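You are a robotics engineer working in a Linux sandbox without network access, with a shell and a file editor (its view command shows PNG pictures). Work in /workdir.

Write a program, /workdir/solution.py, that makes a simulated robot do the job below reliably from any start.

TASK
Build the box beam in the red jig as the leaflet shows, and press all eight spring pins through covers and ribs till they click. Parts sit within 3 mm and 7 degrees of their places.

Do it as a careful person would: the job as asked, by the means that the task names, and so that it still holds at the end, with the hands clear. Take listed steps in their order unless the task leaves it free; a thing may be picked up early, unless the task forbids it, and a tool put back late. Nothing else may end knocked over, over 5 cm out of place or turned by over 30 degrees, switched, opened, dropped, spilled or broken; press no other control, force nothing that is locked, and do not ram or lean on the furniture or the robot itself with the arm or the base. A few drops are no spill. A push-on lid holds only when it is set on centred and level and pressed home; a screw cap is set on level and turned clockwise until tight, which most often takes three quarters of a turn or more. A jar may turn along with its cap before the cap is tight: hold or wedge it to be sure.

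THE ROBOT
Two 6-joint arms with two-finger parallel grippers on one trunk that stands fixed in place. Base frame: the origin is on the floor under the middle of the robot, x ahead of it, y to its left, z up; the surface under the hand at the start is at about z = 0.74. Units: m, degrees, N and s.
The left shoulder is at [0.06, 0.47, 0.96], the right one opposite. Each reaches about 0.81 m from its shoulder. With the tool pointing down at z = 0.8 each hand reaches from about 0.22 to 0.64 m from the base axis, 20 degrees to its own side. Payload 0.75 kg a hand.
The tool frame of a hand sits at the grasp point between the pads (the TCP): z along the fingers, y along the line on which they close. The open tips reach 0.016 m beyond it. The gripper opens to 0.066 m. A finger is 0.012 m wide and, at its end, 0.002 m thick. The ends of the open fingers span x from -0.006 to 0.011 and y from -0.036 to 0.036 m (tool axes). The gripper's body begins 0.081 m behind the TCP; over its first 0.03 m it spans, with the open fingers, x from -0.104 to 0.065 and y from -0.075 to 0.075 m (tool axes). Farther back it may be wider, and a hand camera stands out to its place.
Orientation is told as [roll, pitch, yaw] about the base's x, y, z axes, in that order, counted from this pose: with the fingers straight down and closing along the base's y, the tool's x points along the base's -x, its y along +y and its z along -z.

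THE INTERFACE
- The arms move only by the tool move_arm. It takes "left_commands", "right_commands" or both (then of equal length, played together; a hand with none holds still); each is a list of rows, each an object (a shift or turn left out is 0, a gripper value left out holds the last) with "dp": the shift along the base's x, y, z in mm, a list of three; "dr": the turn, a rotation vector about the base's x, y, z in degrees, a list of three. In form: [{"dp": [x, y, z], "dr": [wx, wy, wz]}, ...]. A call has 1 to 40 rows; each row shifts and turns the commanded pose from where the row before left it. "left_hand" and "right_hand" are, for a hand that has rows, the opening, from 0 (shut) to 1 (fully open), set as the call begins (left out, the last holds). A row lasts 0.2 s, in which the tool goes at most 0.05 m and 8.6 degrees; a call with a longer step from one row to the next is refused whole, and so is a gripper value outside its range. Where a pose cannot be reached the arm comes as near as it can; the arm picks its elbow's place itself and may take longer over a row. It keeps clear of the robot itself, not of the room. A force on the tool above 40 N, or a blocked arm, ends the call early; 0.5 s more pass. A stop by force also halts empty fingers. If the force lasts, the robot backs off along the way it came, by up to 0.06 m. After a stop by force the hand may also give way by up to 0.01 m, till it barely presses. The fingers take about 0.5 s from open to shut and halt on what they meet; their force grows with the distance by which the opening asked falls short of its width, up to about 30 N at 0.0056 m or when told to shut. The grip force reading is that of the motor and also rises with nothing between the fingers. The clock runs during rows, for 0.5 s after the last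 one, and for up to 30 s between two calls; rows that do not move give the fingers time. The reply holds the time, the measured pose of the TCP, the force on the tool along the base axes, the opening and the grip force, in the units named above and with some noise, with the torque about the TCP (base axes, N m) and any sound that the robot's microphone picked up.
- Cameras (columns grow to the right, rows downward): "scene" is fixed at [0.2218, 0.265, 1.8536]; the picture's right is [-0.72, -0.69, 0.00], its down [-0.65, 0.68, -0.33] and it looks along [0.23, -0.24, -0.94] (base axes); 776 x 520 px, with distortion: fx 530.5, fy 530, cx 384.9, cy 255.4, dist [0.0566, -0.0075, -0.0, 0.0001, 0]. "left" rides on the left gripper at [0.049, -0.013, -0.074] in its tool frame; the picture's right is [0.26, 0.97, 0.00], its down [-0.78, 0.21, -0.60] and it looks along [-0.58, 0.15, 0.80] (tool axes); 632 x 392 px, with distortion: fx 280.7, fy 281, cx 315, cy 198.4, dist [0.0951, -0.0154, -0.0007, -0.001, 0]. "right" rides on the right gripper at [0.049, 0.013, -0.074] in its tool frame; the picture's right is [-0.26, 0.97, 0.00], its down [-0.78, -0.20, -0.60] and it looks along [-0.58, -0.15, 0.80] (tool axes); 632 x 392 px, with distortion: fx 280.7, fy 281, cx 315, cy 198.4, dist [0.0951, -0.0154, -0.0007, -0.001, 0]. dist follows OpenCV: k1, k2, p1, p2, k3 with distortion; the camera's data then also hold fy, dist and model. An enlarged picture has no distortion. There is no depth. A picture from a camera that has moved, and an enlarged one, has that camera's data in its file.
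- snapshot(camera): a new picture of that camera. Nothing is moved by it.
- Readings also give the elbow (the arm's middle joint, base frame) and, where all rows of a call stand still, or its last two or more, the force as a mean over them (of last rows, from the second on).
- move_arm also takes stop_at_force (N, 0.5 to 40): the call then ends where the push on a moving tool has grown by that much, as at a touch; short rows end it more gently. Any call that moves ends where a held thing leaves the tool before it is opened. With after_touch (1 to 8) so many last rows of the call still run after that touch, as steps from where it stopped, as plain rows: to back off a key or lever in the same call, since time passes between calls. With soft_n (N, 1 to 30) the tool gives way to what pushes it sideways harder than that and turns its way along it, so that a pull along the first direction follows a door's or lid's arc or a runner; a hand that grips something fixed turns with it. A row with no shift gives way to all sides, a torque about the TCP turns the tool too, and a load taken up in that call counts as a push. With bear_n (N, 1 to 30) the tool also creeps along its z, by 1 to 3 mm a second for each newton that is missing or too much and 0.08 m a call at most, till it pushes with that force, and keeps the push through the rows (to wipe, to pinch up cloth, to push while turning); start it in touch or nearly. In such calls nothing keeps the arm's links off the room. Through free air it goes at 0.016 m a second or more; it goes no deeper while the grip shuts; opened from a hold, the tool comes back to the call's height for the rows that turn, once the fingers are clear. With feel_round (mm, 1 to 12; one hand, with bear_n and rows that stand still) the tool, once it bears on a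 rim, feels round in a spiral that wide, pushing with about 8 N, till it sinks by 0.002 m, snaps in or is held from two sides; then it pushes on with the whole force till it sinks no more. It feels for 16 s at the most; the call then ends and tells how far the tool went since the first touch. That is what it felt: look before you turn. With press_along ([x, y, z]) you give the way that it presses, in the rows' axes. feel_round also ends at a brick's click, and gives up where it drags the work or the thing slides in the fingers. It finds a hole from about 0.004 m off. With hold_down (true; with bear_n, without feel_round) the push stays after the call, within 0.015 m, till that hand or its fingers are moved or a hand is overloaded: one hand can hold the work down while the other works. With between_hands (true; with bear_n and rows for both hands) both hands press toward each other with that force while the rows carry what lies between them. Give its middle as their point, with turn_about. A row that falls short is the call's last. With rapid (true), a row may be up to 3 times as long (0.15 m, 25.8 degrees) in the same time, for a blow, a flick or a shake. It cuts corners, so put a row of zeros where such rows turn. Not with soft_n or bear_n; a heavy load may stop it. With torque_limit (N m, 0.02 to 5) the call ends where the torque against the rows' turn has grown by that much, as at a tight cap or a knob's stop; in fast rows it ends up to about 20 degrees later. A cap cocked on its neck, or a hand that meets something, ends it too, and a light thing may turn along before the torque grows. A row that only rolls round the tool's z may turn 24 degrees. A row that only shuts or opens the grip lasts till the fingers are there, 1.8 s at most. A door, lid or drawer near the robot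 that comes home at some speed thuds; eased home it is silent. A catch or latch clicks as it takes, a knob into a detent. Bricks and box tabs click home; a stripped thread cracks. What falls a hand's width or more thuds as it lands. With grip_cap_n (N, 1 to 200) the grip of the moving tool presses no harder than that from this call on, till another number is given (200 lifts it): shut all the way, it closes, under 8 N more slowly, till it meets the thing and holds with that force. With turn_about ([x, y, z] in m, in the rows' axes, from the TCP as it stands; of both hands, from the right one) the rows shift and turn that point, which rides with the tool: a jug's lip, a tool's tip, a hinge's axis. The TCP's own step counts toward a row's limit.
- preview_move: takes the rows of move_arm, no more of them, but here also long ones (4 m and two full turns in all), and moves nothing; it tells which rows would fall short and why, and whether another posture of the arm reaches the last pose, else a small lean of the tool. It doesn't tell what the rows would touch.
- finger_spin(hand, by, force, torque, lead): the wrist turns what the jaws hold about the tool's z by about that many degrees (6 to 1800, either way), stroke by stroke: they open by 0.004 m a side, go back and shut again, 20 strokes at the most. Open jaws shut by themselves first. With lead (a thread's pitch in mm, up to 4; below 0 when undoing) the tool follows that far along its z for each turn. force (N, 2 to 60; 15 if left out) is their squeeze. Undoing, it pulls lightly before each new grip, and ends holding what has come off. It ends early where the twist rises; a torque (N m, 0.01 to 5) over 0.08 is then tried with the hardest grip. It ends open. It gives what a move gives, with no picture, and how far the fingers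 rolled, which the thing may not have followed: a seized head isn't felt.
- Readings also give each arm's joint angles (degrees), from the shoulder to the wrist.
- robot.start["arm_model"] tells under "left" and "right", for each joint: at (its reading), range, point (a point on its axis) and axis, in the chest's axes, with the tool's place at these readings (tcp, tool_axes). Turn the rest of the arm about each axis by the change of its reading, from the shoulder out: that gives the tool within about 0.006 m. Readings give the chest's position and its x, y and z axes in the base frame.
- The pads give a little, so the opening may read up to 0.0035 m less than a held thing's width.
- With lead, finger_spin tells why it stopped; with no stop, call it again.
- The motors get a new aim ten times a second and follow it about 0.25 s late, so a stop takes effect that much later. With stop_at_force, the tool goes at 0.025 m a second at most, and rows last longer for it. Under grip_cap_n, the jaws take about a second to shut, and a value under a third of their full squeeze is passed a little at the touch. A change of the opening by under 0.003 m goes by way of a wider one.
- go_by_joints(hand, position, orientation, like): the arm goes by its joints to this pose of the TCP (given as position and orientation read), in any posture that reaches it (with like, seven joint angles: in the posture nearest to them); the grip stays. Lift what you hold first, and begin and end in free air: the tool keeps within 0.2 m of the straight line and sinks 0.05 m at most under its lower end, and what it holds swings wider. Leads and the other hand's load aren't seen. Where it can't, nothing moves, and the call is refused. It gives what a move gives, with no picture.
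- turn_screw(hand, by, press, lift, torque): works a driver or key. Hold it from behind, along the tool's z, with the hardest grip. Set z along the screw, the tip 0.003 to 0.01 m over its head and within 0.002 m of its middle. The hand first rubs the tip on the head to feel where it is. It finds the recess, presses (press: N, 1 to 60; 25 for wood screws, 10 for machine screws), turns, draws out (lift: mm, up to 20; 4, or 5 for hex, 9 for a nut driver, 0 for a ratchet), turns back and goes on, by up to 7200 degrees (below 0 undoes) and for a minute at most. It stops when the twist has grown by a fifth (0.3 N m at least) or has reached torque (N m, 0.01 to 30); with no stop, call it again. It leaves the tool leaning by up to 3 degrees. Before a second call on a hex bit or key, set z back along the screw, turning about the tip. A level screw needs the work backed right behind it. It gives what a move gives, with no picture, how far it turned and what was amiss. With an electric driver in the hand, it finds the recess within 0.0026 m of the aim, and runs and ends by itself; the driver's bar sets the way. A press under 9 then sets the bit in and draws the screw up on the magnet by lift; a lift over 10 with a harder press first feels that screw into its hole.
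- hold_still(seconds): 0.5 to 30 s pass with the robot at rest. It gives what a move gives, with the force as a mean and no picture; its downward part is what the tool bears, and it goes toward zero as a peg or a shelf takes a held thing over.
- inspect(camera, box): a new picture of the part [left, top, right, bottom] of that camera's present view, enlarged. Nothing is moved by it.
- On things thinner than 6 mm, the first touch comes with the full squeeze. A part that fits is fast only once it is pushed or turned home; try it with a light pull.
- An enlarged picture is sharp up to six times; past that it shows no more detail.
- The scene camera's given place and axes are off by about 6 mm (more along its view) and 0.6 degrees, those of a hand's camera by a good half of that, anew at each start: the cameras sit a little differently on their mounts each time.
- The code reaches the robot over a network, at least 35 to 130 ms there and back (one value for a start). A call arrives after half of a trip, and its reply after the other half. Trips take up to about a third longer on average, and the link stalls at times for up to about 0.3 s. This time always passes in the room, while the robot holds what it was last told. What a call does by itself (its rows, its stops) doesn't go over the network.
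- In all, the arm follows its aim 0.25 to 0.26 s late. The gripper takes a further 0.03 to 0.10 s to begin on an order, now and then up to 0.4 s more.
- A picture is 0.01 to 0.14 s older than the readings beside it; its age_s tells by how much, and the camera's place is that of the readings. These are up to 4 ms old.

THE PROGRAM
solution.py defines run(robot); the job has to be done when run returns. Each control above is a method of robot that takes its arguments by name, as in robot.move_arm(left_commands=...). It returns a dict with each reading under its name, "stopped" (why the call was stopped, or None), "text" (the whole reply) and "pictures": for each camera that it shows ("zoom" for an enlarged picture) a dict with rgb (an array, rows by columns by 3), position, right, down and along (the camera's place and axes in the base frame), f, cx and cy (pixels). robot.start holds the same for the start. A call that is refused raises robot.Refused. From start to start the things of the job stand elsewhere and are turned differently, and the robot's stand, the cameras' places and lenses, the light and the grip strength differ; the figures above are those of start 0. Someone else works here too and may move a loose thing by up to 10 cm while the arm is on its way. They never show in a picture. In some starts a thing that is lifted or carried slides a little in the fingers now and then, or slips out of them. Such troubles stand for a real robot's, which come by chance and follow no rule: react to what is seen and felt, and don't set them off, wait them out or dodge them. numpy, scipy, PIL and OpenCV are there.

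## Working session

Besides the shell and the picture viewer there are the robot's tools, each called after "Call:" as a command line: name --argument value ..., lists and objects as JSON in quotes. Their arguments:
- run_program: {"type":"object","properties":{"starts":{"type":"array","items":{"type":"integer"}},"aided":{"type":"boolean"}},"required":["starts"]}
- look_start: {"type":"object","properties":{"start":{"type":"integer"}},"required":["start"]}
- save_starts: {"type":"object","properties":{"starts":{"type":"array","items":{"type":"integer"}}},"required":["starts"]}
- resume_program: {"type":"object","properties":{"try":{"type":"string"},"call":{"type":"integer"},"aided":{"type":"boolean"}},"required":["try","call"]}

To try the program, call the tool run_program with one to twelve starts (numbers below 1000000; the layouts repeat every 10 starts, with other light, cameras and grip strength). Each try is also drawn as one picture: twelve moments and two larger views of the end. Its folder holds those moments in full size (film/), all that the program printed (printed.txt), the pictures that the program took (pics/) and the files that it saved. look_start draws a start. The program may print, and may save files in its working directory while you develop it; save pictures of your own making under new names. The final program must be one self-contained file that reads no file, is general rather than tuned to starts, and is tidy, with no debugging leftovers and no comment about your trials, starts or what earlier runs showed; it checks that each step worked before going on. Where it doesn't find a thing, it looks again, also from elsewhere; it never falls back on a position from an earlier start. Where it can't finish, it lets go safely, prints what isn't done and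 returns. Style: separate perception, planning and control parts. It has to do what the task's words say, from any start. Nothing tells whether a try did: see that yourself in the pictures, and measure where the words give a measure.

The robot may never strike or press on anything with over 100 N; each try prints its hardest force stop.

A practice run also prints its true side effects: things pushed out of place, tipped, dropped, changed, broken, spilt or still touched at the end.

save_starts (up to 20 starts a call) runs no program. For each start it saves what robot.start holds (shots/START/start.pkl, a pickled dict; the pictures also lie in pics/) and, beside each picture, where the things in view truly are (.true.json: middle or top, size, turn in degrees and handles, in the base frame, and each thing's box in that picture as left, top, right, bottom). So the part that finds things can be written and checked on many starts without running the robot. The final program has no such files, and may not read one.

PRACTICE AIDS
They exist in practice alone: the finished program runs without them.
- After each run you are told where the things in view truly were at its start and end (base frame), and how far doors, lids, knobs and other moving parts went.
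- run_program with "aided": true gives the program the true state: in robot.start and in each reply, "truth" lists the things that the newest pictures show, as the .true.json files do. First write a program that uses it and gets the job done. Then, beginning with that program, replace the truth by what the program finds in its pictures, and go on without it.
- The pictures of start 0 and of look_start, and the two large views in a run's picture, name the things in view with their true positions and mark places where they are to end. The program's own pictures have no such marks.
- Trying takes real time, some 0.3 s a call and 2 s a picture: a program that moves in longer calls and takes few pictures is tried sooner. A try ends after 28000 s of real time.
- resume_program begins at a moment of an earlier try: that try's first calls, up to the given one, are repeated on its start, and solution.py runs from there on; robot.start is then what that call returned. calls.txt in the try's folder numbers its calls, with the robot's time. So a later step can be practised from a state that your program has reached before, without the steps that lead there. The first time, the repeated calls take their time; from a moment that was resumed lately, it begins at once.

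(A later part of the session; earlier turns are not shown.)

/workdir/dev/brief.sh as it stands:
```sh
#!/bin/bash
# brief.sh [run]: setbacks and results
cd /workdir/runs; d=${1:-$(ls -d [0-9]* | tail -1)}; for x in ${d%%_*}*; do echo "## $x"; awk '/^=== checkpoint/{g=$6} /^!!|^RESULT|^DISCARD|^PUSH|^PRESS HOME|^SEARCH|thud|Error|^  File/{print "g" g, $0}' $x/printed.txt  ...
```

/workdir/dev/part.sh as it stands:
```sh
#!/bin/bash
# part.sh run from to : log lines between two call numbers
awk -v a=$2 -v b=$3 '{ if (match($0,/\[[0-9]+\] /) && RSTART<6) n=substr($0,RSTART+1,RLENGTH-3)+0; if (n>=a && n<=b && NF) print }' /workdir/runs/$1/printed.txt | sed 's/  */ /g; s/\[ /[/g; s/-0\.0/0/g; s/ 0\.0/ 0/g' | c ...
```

Call:
run_program --starts '[120,121,122,123,124,125,126,127,128,129,130,137]'

```text
start 120: the program ran to its end; ended at 1816 s after 841 calls; force stops 0; side effects: none; picture: runs/055_start120/film.png
truly, at the start (base frame, m): notched channel middle [0.418, 0.064, 0.763], turned -90.0 degrees; flanged rib middle [0.489, 0.151, 0.759], turned -4.0 degrees; flanged rib middle [0.442, 0.263, 0.759], turned -121.0 degrees; flanged rib middle [0.501, 0.557, 0.759], turned -164.0 degrees; flanged rib middle [0.336, 0.299, 0.759], turned 74.0 degrees; baffle plate middle [0.595, 0.43, 0.779], turned -90.0 degrees; baffle plate middle [0.595, 0.39, 0.779], turned -90.0 degrees; baffle plate middle [0.595, 0.35, 0.779], turned -90.0 degrees; hat cover middle [0.352, -0.183, 0.748], turned -13.0 degrees; hat cover middle [0.468, -0.162, 0.748], turned -97.0 degrees; spring pin middle [0.413, -0.269, 0.746], turned -16.0 degrees; spring pin middle [0.327, 0.208, 0.746], turned 57.0 degrees; spring pin middle [0.601, -0.31, 0.746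], turned 121.0 degrees; spring pin middle [0.369, -0.1, 0.746], turned -81.0 degrees; spring pin middle [0.478, -0.28, 0.746], turned -67.0 degrees; spring pin middle [0.474, 0.043, 0.746], turned 170.0 degrees
truly, at the end (base frame, m): notched channel middle [0.555, 0.11, 0.773], turned -90.0 degrees; flanged rib middle [0.555, 0.077, 0.771], turned -90.0 degrees; flanged rib middle [0.555, 0.015, 0.771], turned 90.0 degrees; baffle plate middle [0.556, -0.018, 0.785], turned 90.0 degrees; baffle plate middle [0.555, 0.11, 0.785], turned -90.0 degrees; baffle plate middle [0.555, 0.238, 0.785], turned -90.0 degrees; hat cover middle [0.556, 0.174, 0.798], turned 90.0 degrees; hat cover middle [0.555, 0.046, 0.798], turned 90.0 degrees; spring pin middle [0.538, 0.016, 0.803], turned -127.0 degrees; spring pin middle [0.572, 0.204, 0.803], turned 96.0 degrees; spring pin middle [0.572, 0.016, 0.803], turned 75.0 degrees; spring pin middle [0.539, 0.204, 0.803], turned 101.0 degrees; spring pin middle [0.539, 0.144, 0.802], turned 88.0 degrees; spring pin middle [0.538, 0.076, 0.803], turned -32.0 degrees; spring pin middle [0.571, 0.076, 0.803], turned 86.0 degrees; spring pin middle [0.572, 0.144, 0.803], turned 89.0 degrees

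start 121: the program ran to its end; ended at 1985 s after 826 calls; force stops 0; side effects: none; picture: runs/055_start121/film.png
truly, at the start (base frame, m): notched channel middle [0.409, 0.086, 0.763], turned 93.0 degrees; flanged rib middle [0.609, 0.102, 0.759], turned -9.0 degrees; flanged rib middle [0.663, 0.263, 0.759], turned -86.0 degrees; flanged rib middle [0.638, 0.185, 0.759], turned -18.0 degrees; flanged rib middle [0.389, 0.315, 0.759], turned -66.0 degrees; baffle plate middle [0.545, 0.33, 0.779], turned -90.0 degrees; baffle plate middle [0.545, 0.29, 0.779], turned -90.0 degrees; baffle plate middle [0.545, 0.25, 0.779], turned -90.0 degrees; hat cover middle [0.674, -0.314, 0.748], turned 42.0 degrees; hat cover middle [0.626, -0.079, 0.748], turned 102.0 degrees; spring pin middle [0.398, -0.255, 0.746], turned -31.0 degrees; spring pin middle [0.325, -0.301, 0.746], turned 120.0 degrees; spring pin middle [0.523, -0.183, 0.746], turned -101.0 degrees; spring pin middle [0.277, -0.172, 0.746], turned 118.0 degrees; spring pin middle [0.321, -0.018, 0.746], turned 91.0 degrees; spring pin middle [0.436, -0.108, 0.746], turned 10.0 degrees
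truly, at the end (base frame, m): notched channel middle [0.505, 0.01, 0.773], turned 90.0 degrees; flanged rib middle [0.505, -0.085, 0.771], turned 90.0 degrees; flanged rib middle [0.505, 0.105, 0.771], turned -90.0 degrees; flanged rib middle [0.505, -0.023, 0.771], turned -90.0 degrees; flanged rib middle [0.505, 0.043, 0.771], turned 90.0 degrees; baffle plate middle [0.505, -0.118, 0.785], turned 90.0 degrees; baffle plate middle [0.505, 0.01, 0.785], turned -90.0 degrees; baffle plate middle [0.506, 0.138, 0.785], turned -90.0 degrees; hat cover middle [0.506, 0.074, 0.798], turned -90.0 degrees; hat cover middle [0.505, -0.054, 0.798], turned 90.0 degrees; spring pin middle [0.521, -0.084, 0.803], turned 112.0 degrees; spring pin middle [0.521, 0.044, 0.803], turned 70.0 degrees; spring pin middle [0.488, -0.024, 0.803], turned 79.0 degrees; spring pin middle [0.489, 0.104, 0.803], turned 112.0 degrees; spring pin middle [0.521, -0.024, 0.803], turned 81.0 degrees; spring pin middle [0.488, -0.085, 0.803], turned 152.0 degrees

start 122: the program ran to its end; ended at 1526 s after 684 calls; force stops 0; side effects: none; picture: runs/055_start122/film.png
truly, at the start (base frame, m): notched channel middle [0.361, 0.056, 0.763], turned -92.0 degrees; flanged rib middle [0.353, 0.348, 0.759], turned 74.0 degrees; flanged rib middle [0.272, 0.064, 0.759], turned -168.0 degrees; flanged rib middle [0.282, 0.24, 0.759], turned -38.0 degrees; flanged rib middle [0.409, 0.283, 0.759], turned 154.0 degrees; baffle plate middle [0.545, 0.28, 0.779], turned -90.0 degrees; baffle plate middle [0.545, 0.24, 0.779], turned -90.0 degrees; baffle plate middle [0.545, 0.2, 0.779], turned -90.0 degrees; hat cover middle [0.331, -0.393, 0.748], turned 42.0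 degrees; hat cover middle [0.443, -0.352, 0.748], turned -96.0 degrees; spring pin middle [0.581, -0.224, 0.746], turned -110.0 degrees; spring pin middle [0.688, -0.272, 0.746], turned -158.0 degrees; spring pin middle [0.583, -0.359, 0.746], turned 164.0 degrees; spring pin middle [0.39, -0.145, 0.746], turned -93.0 degrees; spring pin middle [0.603, -0.076, 0.746], turned -159.0 degrees; spring pin middle [0.354, -0.239, 0.746], turned -173.0 degrees
truly, at the end (base frame, m): notched channel middle [0.505, -0.04, 0.773], turned -90.0 degrees; flanged rib middle [0.505, -0.135, 0.771], turned 90.0 degrees; flanged rib middle [0.505, -0.073, 0.771], turned -90.0 degrees; flanged rib middle [0.505, -0.007, 0.771], turned 90.0 degrees; baffle plate middle [0.505, -0.168, 0.785], turned 90.0 degrees; baffle plate middle [0.506, -0.04, 0.785], turned -90.0 degrees; baffle plate middle [0.505, 0.088, 0.785], turned -90.0 degrees; hat cover middle [0.505, -0.104, 0.798], turned -90.0 degrees; hat cover middle [0.506, 0.024, 0.798], turned 90.0 degrees; spring pin middle [0.488, -0.074, 0.803], turned 76.0 degrees; spring pin middle [0.488, -0.134, 0.803], turned 96.0 degrees; spring pin middle [0.522, -0.074, 0.803], turned 108.0 degrees; spring pin middle [0.521, -0.134, 0.802], turned 111.0 degrees; spring pin middle [0.522, 0.054, 0.803], turned 119.0 degrees; spring pin middle [0.522, -0.006, 0.803], turned 104.0 degrees; spring pin middle [0.489, 0.054, 0.803], turned 98.0 degrees

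start 123: the program ran to its end; ended at 1823 s after 815 calls; force stops 0; side effects: none; picture: runs/055_start123/film.png
truly, at the start (base frame, m): notched channel middle [0.371, 0.101, 0.763], turned -85.0 degrees; flanged rib middle [0.397, 0.305, 0.759], turned 89.0 degrees; flanged rib middle [0.673, 0.198, 0.759], turned 102.0 degrees; flanged rib middle [0.646, 0.109, 0.759], turned -174.0 degrees; flanged rib middle [0.646, 0.323, 0.759], turned 137.0 degrees; baffle plate middle [0.545, 0.33, 0.779], turned -90.0 degrees; baffle plate middle [0.545, 0.29, 0.779], turned -90.0 degrees; baffle plate middle [0.545, 0.25, 0.779], turned -90.0 degrees; hat cover middle [0.272, -0.063, 0.748], turned 104.0 degrees; hat cover middle [0.42, -0.283, 0.748], turned -84.0 degrees; spring pin middle [0.749, -0.328, 0.746], turned 135.0 degrees; spring pin middle [0.292, -0.328, 0.746], turned -161.0 degrees; spring pin middle [0.325, -0.166, 0.746], turned 103.0 degrees; spring pin middle [0.332, -0.26, 0.746], turned -110.0 degrees; spring pin middle [0.41, -0.165, 0.746], turned -19.0 degrees; spring pin middle [0.626, -0.193, 0.746], turned -118.0 degrees
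truly, at the end (base frame, m): notched channel middle [0.505, 0.01, 0.773], turned 90.0 degrees; flanged rib middle [0.504, 0.105, 0.771], turned -90.0 degrees; flanged rib middle [0.504, 0.043, 0.771], turned 90.0 degrees; baffle plate middle [0.505, -0.118, 0.785], turned 90.0 degrees; baffle plate middle [0.505, 0.01, 0.785], turned -90.0 degrees; baffle plate middle [0.505, 0.138, 0.785], turned -90.0 degrees; hat cover middle [0.505, -0.054, 0.798], turned 90.0 degrees; hat cover middle [0.504, 0.074, 0.798], turned 90.0 degrees; spring pin middle [0.489, -0.024, 0.803], turned 108.0 degrees; spring pin middle [0.521, -0.084, 0.803], turned 78.0 degrees; spring pin middle [0.521, 0.104, 0.803], turned 105.0 degrees; spring pin middle [0.521, 0.044, 0.805], turned 118.0 degrees; spring pin middle [0.488, 0.044, 0.803], turned 96.0 degrees; spring pin middle [0.488, -0.084, 0.803], turned 94.0 degrees; spring pin middle [0.488, 0.104, 0.803], turned 119.0 degrees; spring pin middle [0.521, -0.024, 0.803], turned 125.0 degrees

start 124: the program ran to its end; ended at 1676 s after 755 calls; force stops 1, the hardest at 54 N; side effects: none; picture: runs/055_start124/film.png
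truly, at the start (base frame, m): notched channel middle [0.363, -0.03, 0.763], turned -90.0 degrees; flanged rib middle [0.487, 0.373, 0.759], turned -161.0 degrees; flanged rib middle [0.58, 0.161, 0.759], turned -80.0 degrees; flanged rib middle [0.346, 0.185, 0.759], turned -153.0 degrees; flanged rib middle [0.415, 0.194, 0.759], turned -79.0 degrees; baffle plate middle [0.545, 0.28, 0.779], turned -90.0 degrees; baffle plate middle [0.545, 0.24, 0.779], turned -90.0 degrees; baffle plate middle [0.545, 0.2, 0.779], turned -90.0 degrees; hat cover middle [0.283, -0.149, 0.748], turned 80.0 degrees; hat cover middle [0.426, -0.259, 0.748], turned 163.0 degrees; spring pin middle [0.661, -0.401, 0.746], turned -98.0 degrees; spring pin middle [0.423, -0.065, 0.746], turned 170.0 degrees; spring pin middle [0.507, -0.406, 0.746], turned -90.0 degrees; spring pin middle [0.274, -0.403, 0.746], turned -152.0 degrees; spring pin middle [0.438, -0.118, 0.75], turned -63.0 degrees; spring pin middle [0.435, -0.177, 0.746], turned -3.0 degrees
truly, at the end (base frame, m): notched channel middle [0.505, -0.04, 0.773], turned -90.0 degrees; baffle plate middle [0.505, -0.168, 0.785], turned 90.0 degrees; baffle plate middle [0.505, -0.04, 0.785], turned 90.0 degrees; baffle plate middle [0.505, 0.088, 0.785], turned -90.0 degrees; hat cover middle [0.506, 0.024, 0.798], turned 90.0 degrees; hat cover middle [0.506, -0.104, 0.798], turned 90.0 degrees; spring pin middle [0.489, 0.054, 0.803], turned 70.0 degrees; spring pin middle [0.522, -0.134, 0.803], turned 92.0 degrees; spring pin middle [0.489, -0.075, 0.803], turned -90.0 degrees; spring pin middle [0.489, -0.006, 0.803], turned 122.0 degrees; spring pin middle [0.489, -0.134, 0.803], turned 92.0 degrees; spring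 pin middle [0.522, -0.006, 0.803], turned 179.0 degrees; spring pin middle [0.522, 0.054, 0.803], turned 105.0 degrees; spring pin middle [0.522, -0.074, 0.803], turned 73.0 degrees; spacer sleeve middle [0.382, 0.809, 0.769], turned -90.0 degrees; spacer sleeve middle [0.382, 0.863, 0.769], turned -90.0 degrees

start 125: the program ran to its end; ended at 1704 s after 793 calls; force stops 0; side effects: none; picture: runs/055_start125/film.png
truly, at the start (base frame, m): notched channel middle [0.378, -0.001, 0.763], turned 94.0 degrees; flanged rib middle [0.364, 0.207, 0.759], turned -17.0 degrees; flanged rib middle [0.375, 0.382, 0.759], turned 89.0 degrees; flanged rib middle [0.458, 0.429, 0.759], turned -146.0 degrees; flanged rib middle [0.666, 0.227, 0.759], turned -126.0 degrees; baffle plate middle [0.545, 0.38, 0.779], turned -90.0 degrees; baffle plate middle [0.545, 0.34, 0.779], turned -90.0 degrees; baffle plate middle [0.545, 0.3, 0.779], turned -90.0 degrees; hat cover middle [0.36, -0.292, 0.748], turned 118.0 degrees; hat cover middle [0.493, -0.366, 0.748], turned -8.0 degrees; spring pin middle [0.627, -0.06, 0.746], turned -172.0 degrees; spring pin middle [0.625, 0.085, 0.746], turned -41.0 degrees; spring pin middle [0.27, 0.052, 0.746], turned 42.0 degrees; spring pin middle [0.407, -0.194, 0.746], turned 87.0 degrees; spring pin middle [0.673, -0.129, 0.746], turned 168.0 degrees; spring pin middle [0.442, -0.119, 0.746], turned -159.0 degrees
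truly, at the end (base frame, m): notched channel middle [0.505, 0.06, 0.773], turned 90.0 degrees; flanged rib middle [0.506, 0.092, 0.771], turned 90.0 degrees; baffle plate middle [0.506, -0.068, 0.785], turned 90.0 degrees; baffle plate middle [0.506, 0.059, 0.785], turned -90.0 degrees; baffle plate middle [0.505, 0.188, 0.785], turned 90.0 degrees; hat cover middle [0.505, 0.123, 0.798], turned 90.0 degrees; hat cover middle [0.506, -0.004, 0.798], turned -90.0 degrees; spring pin middle [0.489, 0.025, 0.802], turned 136.0 degrees; spring pin middle [0.522, 0.154, 0.803], turned 63.0 degrees; spring pin middle [0.522, 0.094, 0.803], turned 98.0 degrees; spring pin middle [0.489, 0.153, 0.803], turned 133.0 degrees; spring pin middle [0.488, -0.034, 0.803], turned 92.0 degrees; spring pin middle [0.522, 0.025, 0.803], turned 89.0 degrees; spring pin middle [0.489, 0.093, 0.803], turned 124.0 degrees; spring pin middle [0.521, -0.034, 0.803], turned 105.0 degrees; blue clevis bracket middle [0.36, -0.895, 0.755], turned -86.0 degrees

start 126: the program ran to its end; ended at 1871 s after 820 calls; force stops 0; side effects: none; picture: runs/055_start126/film.png
truly, at the start (base frame, m): notched channel middle [0.421, 0.097, 0.763], turned -91.0 degrees; flanged rib middle [0.328, 0.014, 0.759], turned -114.0 degrees; flanged rib middle [0.715, 0.336, 0.759], turned 87.0 degrees; flanged rib middle [0.454, 0.294, 0.759], turned 56.0 degrees; flanged rib middle [0.35, 0.309, 0.759], turned -123.0 degrees; baffle plate middle [0.595, 0.43, 0.779], turned -90.0 degrees; baffle plate middle [0.595, 0.39, 0.779], turned -90.0 degrees; baffle plate middle [0.595, 0.35, 0.779], turned -90.0 degrees; hat cover middle [0.362, -0.21, 0.748], turned 16.0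 degrees; hat cover middle [0.484, -0.269, 0.748], turned -75.0 degrees; spring pin middle [0.628, 0.052, 0.746], turned 158.0 degrees; spring pin middle [0.685, -0.289, 0.746], turned 38.0 degrees; spring pin middle [0.291, -0.113, 0.746], turned -73.0 degrees; spring pin middle [0.461, -0.149, 0.746], turned 20.0 degrees; spring pin middle [0.49, 0.089, 0.746], turned -167.0 degrees; spring pin middle [0.493, -0.092, 0.746], turned 72.0 degrees
truly, at the end (base frame, m): notched channel middle [0.555, 0.11, 0.773], turned -90.0 degrees; flanged rib middle [0.555, 0.077, 0.771], turned -90.0 degrees; flanged rib middle [0.555, 0.015, 0.771], turned 90.0 degrees; flanged rib middle [0.554, 0.205, 0.771], turned -90.0 degrees; flanged rib middle [0.555, 0.143, 0.771], turned 90.0 degrees; baffle plate middle [0.556, -0.018, 0.785], turned 90.0 degrees; baffle plate middle [0.555, 0.11, 0.785], turned -90.0 degrees; baffle plate middle [0.554, 0.238, 0.785], turned -90.0 degrees; hat cover middle [0.556, 0.045, 0.798], turned -90.0 degrees; hat cover middle [0.554, 0.174, 0.798], turned 90.0 degrees; spring pin middle [0.571, 0.204, 0.803], turned -77.0 degrees; spring pin middle [0.538, 0.016, 0.803], turned 59.0 degrees; spring pin middle [0.538, 0.144, 0.803], turned 87.0 degrees; spring pin middle [0.571, 0.144, 0.803], turned 87.0 degrees; spring pin middle [0.539, 0.076, 0.803], turned 104.0 degrees; spring pin middle [0.572, 0.076, 0.802], turned 141.0 degrees

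start 127: the program ran to its end; ended at 1617 s after 730 calls; force stops 0; side effects: none; picture: runs/055_start127/film.png
truly, at the start (base frame, m): notched channel middle [0.375, -0.029, 0.763], turned -98.0 degrees; flanged rib middle [0.527, 0.137, 0.759], turned 7.0 degrees; flanged rib middle [0.565, 0.305, 0.759], turned -76.0 degrees; flanged rib middle [0.511, 0.253, 0.759], turned -78.0 degrees; flanged rib middle [0.431, 0.302, 0.759], turned -103.0 degrees; baffle plate middle [0.595, 0.23, 0.779], turned -90.0 degrees; baffle plate middle [0.595, 0.19, 0.779], turned -90.0 degrees; baffle plate middle [0.595, 0.15, 0.779], turned -90.0 degrees; hat cover middle [0.382, -0.383, 0.748], turned -84.0 degrees; hat cover middle [0.457, -0.34, 0.748], turned -86.0 degrees; spring pin middle [0.366, -0.258, 0.746], turned 22.0 degrees; spring pin middle [0.479, -0.065, 0.749], turned -92.0 degrees; spring pin middle [0.319, -0.203, 0.746], turned 7.0 degrees; spring pin middle [0.529, -0.278, 0.746], turned -114.0 degrees; spring pin middle [0.627, -0.214, 0.748], turned -85.0 degrees; spring pin middle [0.78, -0.43, 0.746], turned 29.0 degrees
truly, at the end (base frame, m): notched channel middle [0.555, -0.09, 0.773], turned -90.0 degrees; flanged rib middle [0.556, -0.185, 0.771], turned 90.0 degrees; flanged rib middle [0.555, -0.123, 0.771], turned -90.0 degrees; baffle plate middle [0.555, -0.218, 0.785], turned 90.0 degrees; baffle plate middle [0.555, -0.09, 0.785], turned 90.0 degrees; baffle plate middle [0.556, 0.038, 0.785], turned -90.0 degrees; hat cover middle [0.556, -0.153, 0.798], turned -90.0 degrees; hat cover middle [0.556, -0.026, 0.798], turned 90.0 degrees; spring pin middle [0.572, 0.004, 0.803], turned 99.0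 degrees; spring pin middle [0.539, 0.004, 0.803], turned 86.0 degrees; spring pin middle [0.572, -0.056, 0.803], turned 121.0 degrees; spring pin middle [0.572, -0.184, 0.803], turned -66.0 degrees; spring pin middle [0.539, -0.183, 0.803], turned 84.0 degrees; spring pin middle [0.539, -0.124, 0.803], turned 27.0 degrees; spring pin middle [0.539, -0.056, 0.803], turned 92.0 degrees; spring pin middle [0.572, -0.124, 0.803], turned 93.0 degrees

start 128: the program ran to its end; ended at 1822 s after 828 calls; force stops 0; side effects: none; picture: runs/055_start128/film.png
truly, at the start (base frame, m): notched channel middle [0.386, 0.0, 0.763], turned -112.0 degrees; flanged rib middle [0.437, 0.316, 0.759], turned 82.0 degrees; flanged rib middle [0.655, 0.202, 0.759], turned -165.0 degrees; flanged rib middle [0.595, 0.433, 0.759], turned -33.0 degrees; flanged rib middle [0.424, 0.249, 0.759], turned 12.0 degrees; baffle plate middle [0.595, 0.33, 0.779], turned -90.0 degrees; baffle plate middle [0.595, 0.29, 0.779], turned -90.0 degrees; baffle plate middle [0.595, 0.25, 0.779], turned -90.0 degrees; hat cover middle [0.34, -0.399, 0.748], turned -93.0 degrees; hat cover middle [0.443, -0.237, 0.748], turned 2.0 degrees; spring pin middle [0.642, -0.052, 0.746], turned -118.0 degrees; spring pin middle [0.516, -0.159, 0.755], turned -3.0 degrees; spring pin middle [0.656, -0.125, 0.746], turned 134.0 degrees; spring pin middle [0.334, -0.28, 0.746], turned -144.0 degrees; spring pin middle [0.496, 0.074, 0.755], turned -82.0 degrees; spring pin middle [0.593, -0.422, 0.746], turned 92.0 degrees
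truly, at the end (base frame, m): notched channel middle [0.555, 0.01, 0.773], turned -90.0 degrees; flanged rib middle [0.555, 0.043, 0.771], turned 90.0 degrees; baffle plate middle [0.555, -0.118, 0.785], turned 90.0 degrees; baffle plate middle [0.555, 0.01, 0.785], turned -90.0 degrees; baffle plate middle [0.555, 0.138, 0.785], turned -90.0 degrees; hat cover middle [0.555, -0.054, 0.798], turned 90.0 degrees; hat cover middle [0.555, 0.074, 0.798], turned -90.0 degrees; spring pin middle [0.571, 0.105, 0.803], turned 143.0 degrees; spring pin middle [0.571, -0.084, 0.803], turned 94.0 degrees; spring pin middle [0.538, -0.084, 0.803], turned 136.0 degrees; spring pin middle [0.538, 0.105, 0.803], turned 118.0 degrees; spring pin middle [0.571, -0.024, 0.803], turned 123.0 degrees; spring pin middle [0.539, 0.044, 0.803], turned 88.0 degrees; spring pin middle [0.572, 0.044, 0.803], turned 101.0 degrees; spring pin middle [0.538, -0.024, 0.803], turned 92.0 degrees; spacer sleeve middle [0.432, 0.859, 0.769], turned -90.0 degrees

start 129: the program ran to its end; ended at 1641 s after 737 calls; force stops 0; side effects: none; picture: runs/055_start129/film.png
truly, at the start (base frame, m): notched channel middle [0.43, 0.003, 0.763], turned -91.0 degrees; flanged rib middle [0.335, 0.25, 0.759], turned 172.0 degrees; flanged rib middle [0.551, 0.401, 0.759], turned 100.0 degrees; flanged rib middle [0.708, 0.134, 0.759], turned -164.0 degrees; flanged rib middle [0.438, 0.419, 0.759], turned 165.0 degrees; baffle plate middle [0.595, 0.33, 0.779], turned -90.0 degrees; baffle plate middle [0.595, 0.29, 0.779], turned -90.0 degrees; baffle plate middle [0.595, 0.25, 0.779], turned -90.0 degrees; hat cover middle [0.328, -0.219, 0.748], turned -91.0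 degrees; hat cover middle [0.438, -0.237, 0.748], turned 113.0 degrees; spring pin middle [0.65, -0.228, 0.746], turned 49.0 degrees; spring pin middle [0.679, -0.443, 0.746], turned -152.0 degrees; spring pin middle [0.356, -0.377, 0.746], turned -179.0 degrees; spring pin middle [0.648, -0.061, 0.746], turned 153.0 degrees; spring pin middle [0.432, -0.395, 0.746], turned -77.0 degrees; spring pin middle [0.346, 0.046, 0.746], turned -84.0 degrees
truly, at the end (base frame, m): notched channel middle [0.555, 0.01, 0.773], turned -90.0 degrees; flanged rib middle [0.556, -0.023, 0.771], turned -90.0 degrees; flanged rib middle [0.555, 0.105, 0.771], turned -90.0 degrees; baffle plate middle [0.555, -0.118, 0.785], turned 90.0 degrees; baffle plate middle [0.555, 0.01, 0.785], turned -90.0 degrees; baffle plate middle [0.555, 0.138, 0.785], turned -90.0 degrees; hat cover middle [0.556, 0.074, 0.798], turned -90.0 degrees; hat cover middle [0.556, -0.054, 0.798], turned -90.0 degrees; spring pin middle [0.539, -0.084, 0.803], turned 117.0 degrees; spring pin middle [0.539, 0.044, 0.803], turned 138.0 degrees; spring pin middle [0.539, 0.104, 0.803], turned 120.0 degrees; spring pin middle [0.572, 0.104, 0.803], turned 103.0 degrees; spring pin middle [0.572, -0.024, 0.803], turned 63.0 degrees; spring pin middle [0.572, 0.044, 0.803], turned 95.0 degrees; spring pin middle [0.572, -0.084, 0.803], turned 105.0 degrees; spring pin middle [0.539, -0.024, 0.802], turned 54.0 degrees

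start 130: the program ran to its end; ended at 1816 s after 820 calls; force stops 0; side effects: none; picture: runs/055_start130/film.png
truly, at the start (base frame, m): notched channel middle [0.418, 0.064, 0.763], turned -90.0 degrees; flanged rib middle [0.489, 0.151, 0.759], turned -4.0 degrees; flanged rib middle [0.442, 0.263, 0.759], turned -121.0 degrees; flanged rib middle [0.501, 0.557, 0.759], turned -164.0 degrees; flanged rib middle [0.336, 0.299, 0.759], turned 74.0 degrees; baffle plate middle [0.595, 0.43, 0.779], turned -90.0 degrees; baffle plate middle [0.595, 0.39, 0.779], turned -90.0 degrees; baffle plate middle [0.595, 0.35, 0.779], turned -90.0 degrees; hat cover middle [0.352, -0.183, 0.748], turned -13.0 degrees; hat cover middle [0.468, -0.162, 0.748], turned -97.0 degrees; spring pin middle [0.413, -0.269, 0.746], turned -16.0 degrees; spring pin middle [0.327, 0.208, 0.746], turned 57.0 degrees; spring pin middle [0.601, -0.31, 0.746], turned 121.0 degrees; spring pin middle [0.369, -0.1, 0.746], turned -81.0 degrees; spring pin middle [0.478, -0.28, 0.746], turned -67.0 degrees; spring pin middle [0.474, 0.043, 0.746], turned 170.0 degrees
truly, at the end (base frame, m): notched channel middle [0.555, 0.11, 0.773], turned -90.0 degrees; flanged rib middle [0.556, 0.076, 0.771], turned -90.0 degrees; flanged rib middle [0.555, 0.143, 0.771], turned 90.0 degrees; flanged rib middle [0.556, 0.204, 0.771], turned -90.0 degrees; baffle plate middle [0.556, -0.018, 0.785], turned 90.0 degrees; baffle plate middle [0.555, 0.11, 0.785], turned -90.0 degrees; baffle plate middle [0.556, 0.238, 0.785], turned -90.0 degrees; hat cover middle [0.555, 0.173, 0.798], turned 90.0 degrees; hat cover middle [0.556, 0.046, 0.798], turned 90.0 degrees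; spring pin middle [0.539, 0.203, 0.803], turned 99.0 degrees; spring pin middle [0.572, 0.203, 0.803], turned 95.0 degrees; spring pin middle [0.539, 0.016, 0.803], turned 69.0 degrees; spring pin middle [0.538, 0.144, 0.803], turned 123.0 degrees; spring pin middle [0.572, 0.075, 0.803], turned 68.0 degrees; spring pin middle [0.572, 0.016, 0.803], turned -44.0 degrees; spring pin middle [0.539, 0.075, 0.802], turned 89.0 degrees

start 137: the program ran to its end; ended at 1698 s after 770 calls; force stops 0; side effects: none; picture: runs/055_start137/film.png
truly, at the start (base frame, m): notched channel middle [0.375, -0.029, 0.763], turned -98.0 degrees; flanged rib middle [0.527, 0.137, 0.759], turned 7.0 degrees; flanged rib middle [0.565, 0.305, 0.759], turned -76.0 degrees; flanged rib middle [0.511, 0.253, 0.759], turned -78.0 degrees; flanged rib middle [0.431, 0.302, 0.759], turned -103.0 degrees; baffle plate middle [0.595, 0.23, 0.779], turned -90.0 degrees; baffle plate middle [0.595, 0.19, 0.779], turned -90.0 degrees; baffle plate middle [0.595, 0.15, 0.779], turned -90.0 degrees; hat cover middle [0.382, -0.383, 0.748], turned -84.0 degrees; hat cover middle [0.457, -0.34, 0.748], turned -86.0 degrees; spring pin middle [0.366, -0.258, 0.746], turned 22.0 degrees; spring pin middle [0.479, -0.065, 0.749], turned -92.0 degrees; spring pin middle [0.319, -0.203, 0.746], turned 7.0 degrees; spring pin middle [0.529, -0.278, 0.746], turned -114.0 degrees; spring pin middle [0.627, -0.214, 0.748], turned -85.0 degrees; spring pin middle [0.78, -0.43, 0.746], turned 29.0 degrees
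truly, at the end (base frame, m): notched channel middle [0.555, -0.09, 0.773], turned -90.0 degrees; flanged rib middle [0.555, -0.184, 0.771], turned 90.0 degrees; flanged rib middle [0.555, -0.122, 0.771], turned -90.0 degrees; baffle plate middle [0.555, -0.218, 0.785], turned 90.0 degrees; baffle plate middle [0.556, -0.09, 0.785], turned 90.0 degrees; baffle plate middle [0.555, 0.039, 0.785], turned -90.0 degrees; hat cover middle [0.555, -0.153, 0.798], turned -90.0 degrees; hat cover middle [0.555, -0.025, 0.798], turned 90.0 degrees; spring pin middle [0.571, 0.004, 0.803], turned 90.0 degrees; spring pin middle [0.538, 0.004, 0.803], turned 101.0 degrees; spring pin middle [0.571, -0.056, 0.802], turned 70.0 degrees; spring pin middle [0.571, -0.183, 0.803], turned -70.0 degrees; spring pin middle [0.538, -0.184, 0.803], turned 79.0 degrees; spring pin middle [0.538, -0.123, 0.803], turned 39.0 degrees; spring pin middle [0.538, -0.056, 0.803], turned 80.0 degrees; spring pin middle [0.572, -0.123, 0.803], turned 76.0 degrees
```

```bash
cd /workdir; cp solution.py /tmp/solution_055.py; cp -r src /tmp/src_055; dev/brief.sh 055; for d in runs/055_*; do echo $d $(grep -c 'heard.*snap' $d/printed.txt); done
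```

```text
## 055_start120
g0) PUSH pin [641. -226. 746.] by right t22H way [-1. -39. 0.]
g0) PUSH pin [639. -224. 746.] by right t22H way [-1. -39. 0.]
g0) PUSH pin [637. 48. 747.] by left t43H way [23. 54. 0.]
g0) PUSH pin [636. 47. 746.] by left t43H way [25. 53. 0.]
g12) !! [539] the pin is not where it was
g12) !! [580] the left arm's move ended early: stopped in row 8 (left hand): the held thing left the tool
g18) RESULT 18 calls 841 real 1309
## 055_start121
g SEARCH ['rib', 'rib', 'pin']
g3) !! [156] the fingers shut to 55 mm on the rib
g17) !! [679] no pin is to be seen
g17) !! [691] the pin is not where it was
g17) SEARCH ['pin']
g17) PUSH pin [525. -186. 746.] by right t0L way [13. -9. 0.]
g17) SEARCH ['pin']
g17) PUSH pin [528. -192. 746.] by right t12H way [57. 16. 0.]
g17) PUSH pin [529. -189. 746.] by right t0L way [14. -7. 0.]
g17) PUSH pin [540. -188. 746.] by right t12L way [-59. 7. 0.]
g17) PUSH pin [540. -188. 746.] by right t12H way [-38. 9. 0.]
g18) RESULT 18 calls 826 real 1427
## 055_start122
g0) PUSH pin [584. -352. 746.] by right t0L way [9. -58. 0.]
g0) PUSH pin [585. -353. 746.] by right t0H way [6. -59. 0.]
g17) !! [661] the pin has slid in the fingers
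g18) RESULT 18 calls 684 real 1129
## 055_start123
g1) !! [80] the fingers shut to 14 mm on the rib
g12) !! [568] the pin doesn't go in
g18) RESULT 18 calls 815 real 1297
## 055_start124
g17) PUSH pin [510. -412. 746.] by right t0L way [55. -21. 0.]
g17) !! [699] the right arm's move ended early: stopped in row 7 (right hand): the force on the tool passed its limit at 54 N 
g18) RESULT 18 calls 755 real 1175
## 055_start125
g2) !! [139] the rib is held up, 43 mm short
g12) !! [526] the right arm's move ended early: out of reach
g12) !! [529] the right arm's move ended early: out of reach
g12) PRESS HOME [2.2 0.6 2.6 -0.0 0.1 -47.1]
g18) RESULT 18 calls 793 real 1208
## 055_start126
g0) PUSH pin [622. 51. 746.] by left t37H way [17. 20. 0.]
g0) PUSH pin [624. 51. 746.] by left t37H way [15. -6. 0.]
g18) RESULT 18 calls 820 real 1368
## 055_start127
g18) RESULT 18 calls 730 real 1191
## 055_start128
g6) !! [315] the baffle is held up, 14 mm short
g10) !! [496] the pin has slid in the fingers
g16) !! [726] the pin is not where it was
g18) RESULT 18 calls 828 real 1320
## 055_start129
g8) !! [354] the cover is not seen in the fingers
g8) !! [356] the cover is not seen in the fingers
g8) DISCARD cover
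g18) RESULT 18 calls 737 real 1189
## 055_start130
g0) PUSH pin [640. -225. 746.] by right t22L way [-2. -39. 0.]
g0) PUSH pin [639. -226. 746.] by right t22H way [-1. -39. 0.]
g0) PUSH pin [636. 47. 747.] by left t43H way [23. 54. 0.]
g0) !! [106] the fingers shut to 12 mm on the pin
g11) !! [502] the pin is not where it was
g11) SEARCH ['pin']
g18) RESULT 18 calls 820 real 1267
## 055_start137
g6) !! [326] the baffle is held up, 28 mm short
g18) RESULT 18 calls 770 real 1195
runs/055_start120 8
runs/055_start121 8
runs/055_start122 8
runs/055_start123 8
runs/055_start124 8
runs/055_start125 8
runs/055_start126 8
runs/055_start127 8
runs/055_start128 8
runs/055_start129 8
runs/055_start130 8
runs/055_start137 8
```

```bash
cd /workdir; dev/part.sh 055_start124 686 706 200 | grep -v 'seen_pl' | cut -c1-260; echo ------; dev/part.sh 055_start123 545 600 150 | grep -v 'glide\|seen_pl'
```

```text
 [686] move_arm: heard: snap
 [686] press 14 at [485.2 -140.5 819.1] F [1.1 1.8 11.5] w 12.8
 [687] press 0 at [485.3 -140.2 819.3] F [-1.3 -1.4 -1.1] w 12.8
 [688] grip 32 -> 31.5 force 0
 [689] glide [0.7 0.7 0.8 0.3 -0.2 -0.2]
=== checkpoint call 689 (goal 17) t=1534 cpu=87
PICK pin [511. -413. 746.] by right t52L o65.0 w45.0 sk[0 0] cost 1.7 final False
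 [692] resting_fit 0.64/0.59 n185 d [-0.9 0 -0.2 0.8 -0.1 -0.5]
 [692] resting_fit 0.50/0.45 n95 d [-1.7 1.8 0.1 0 -0.5 1.7]
 [692] resting_fit 0.33/0.22 n98 d [1.3 1.0 0 0 0.4 -1.2]
PUSH pin [510. -412. 746.] by right t0L way [55. -21. 0.]
 [695] resting_fit 0.74/0.68 n151 d [-0.8 0.8 0 0 0 0.2]
 [695] resting_fit 0.52/0.40 n85 d [-0.6 0.1 -0.1 0 -0.2 -0.7]
 [695] resting_fit 0.37/0.29 n83 d [0.7 0.6 0 0 -0.2 -0.2]
 [696] glide [-0.1 0.2 0.1 -0.1 -0.1 -0.1]
 [697] step h4 [-0.6 -0.2 3.8] rot 0.2
 [698] step h0 [-0.3 0.6 0] rot 0.5
 [699] move_arm: stopped in row 7 (right hand): the force on the tool passed its limit at 54 N (the readings are from after the stop); the commanded pose is now the measured one
!! [699] the right arm's move ended early: stopped in row 7 (right hand): the force on the tool passed its limit at 54 N (the readings are from after the stop)
the right arm's move ended early: stopped in row 7 (right hand): the force on the tool passed its limit at 54 N (the readings are from after the stop); the commanded pose is now the measured one
 [700] glide [5.3 1.5 7.3 0.2 -1.7 -0.3]
SURVEY pin[525 -431 746]
PICK pin [525. -431. 746.] by right t3H o24 w12 sk[0 0] cost 0.4 final False
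------
 [545] step h4 [-0.1 -0.7 4.2] rot 0.6
 [546] step h0 [-0.3 -0.1 0.5] rot 0.4
 [547] grip 0 -> 27.0 force 2.5
 [548] grip 0 -> 16.1 force 3.3
 [550] grip 0 -> 13.2 force 8.6
 [551] grip 0 -> 13.0 force 30.9
 [553] hold #1 0.37/0.31 0.52/0.38 0.52/0.39 d [0.8 -1.9 0.9 -0.4 0.2 3.2]
BUILD IN pin [94. 16.5 30.3] by left t49L bend 78
 [555] hold #0 0.54/0.49 0.54/0.47 d [0.1 -0.2 -0.1 -0.2 -0.1 0]
 [557] step h20 [-0.6 -1.4 19.3] rot 0.4
 [558] step h16 [-0.2 0.5 14.1] rot 0.2
 [559] hold #0 0.56/0.47 0.55/0.47 d [-0.1 0.1 -0.1 0 0.1 0]
 [560] step h13 [0.3 0.3 12.2] rot 0.3
 [561] step h9 [0.1 0.1 9.7] rot 0.5
 [562] press 4 at [480.1 106.3 829.4] F [-0.7 2.7 3.8] w 13.0
 [563] press 8 at [479.8 106.3 829.1] F [1.0 -2.5 5.0] w 13.0
 [564] press 11 at [476.7 104.9 824.9] F [0.2 -0.6 7.7] w 12.9
 [565] press 14 at [475.5 104.8 823.3] F [2.0 -4.4 13.7] w 12.8
 [566] press 17 at [474.0 103.3 821.4] F [1.5 -6.2 19.2] w 12.8
 [567] press 0 at [474.1 103.2 821.6] F [-0.5 -1.2 -1.3] w 12.7
 [568] hold #1 0.37/0.28 0.48/0.45 0.48/0.45 d [-0.7 0.2 2.9 0.4 0.9 0.1]
!! [568] the pin doesn't go in
the pin doesn't go in
 [570] hold #1 0.25/0.19 0.35/0.33 0.37/0.35 d [2.7 -0.9 -0.6 -1.7 -2.9 -0.2]
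BUILD IN pin [94. 16.5 30.3] by left t47L bend 76
 [572] hold #1 0.37/0.32 0.57/0.48 d [9.5 1.5 -0.3 2.3 -14.1 -0.9]
BUILD IN pin [94. 16.5 30.3] by left t33L bend 70
 [574] hold #0 0.47/0.37 0.49/0.41 0.48/0.42 d [0.1 0.1 -0.1 0.1 -0.2 0]
 [579] look_across 0.67/0.54 n88 d [-2.9 1.4 2.8 0.7 -3.8 -0.3]
 [581] step h20 [-0.1 0.9 19.2] rot 0.1
 [582] step h16 [0.3 0.4 16.0] rot 0.3
 [583] hold #0 0.42/0.34 0.45/0.39 0.46/0.41 d [-0.1 0.3 -0.1 0.3 0 0]
 [584] step h13 [-0.8 0.1 11.8] rot 0.8
 [585] step h9 [-0.4 -0.6 9.7] rot 0.9
 [586] press 4 at [482.8 104.2 829.7] F [-0.5 0.8 4.8] w 12.7
 [587] press 8 at [481.5 104.2 826.9] F [0.9 -0.6 6.1] w 12.7
 [588] press 11 at [481.1 104.2 825.0] F [3.2 -2.8 11.3] w 12.7
 [589] move_arm: heard: snap
 [589] press 14 at [479.6 104.2 820.8] F [-0.5 -0.3 15.8] w 12.9
 [590] press 0 at [479.8 104.2 821.1] F [3.3 -4.6 -1.7] w 12.9
 [591] grip 32 -> 31.8 force 0
=== checkpoint call 592 (goal 13) t=1340 cpu=75
PICK pin [411. -163. 747.] by right t34H o32 w12 sk[0 0] cost 1.8 final True
 [597] resting_fit 0.49/0.37 n102 d [0.0 0.4 -0.4 -0.2 0 -1.3]
 [597] resting_fit 0.34/0.23 n97 d [-0.7 -0.2 -0.1 -0.1 0 0.3]
 [599] step h4 [-0.4 -0.5 3.5] rot 0.5
 [600] step h0 [-0.2 -0.8 -1.0] rot 0.5
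```

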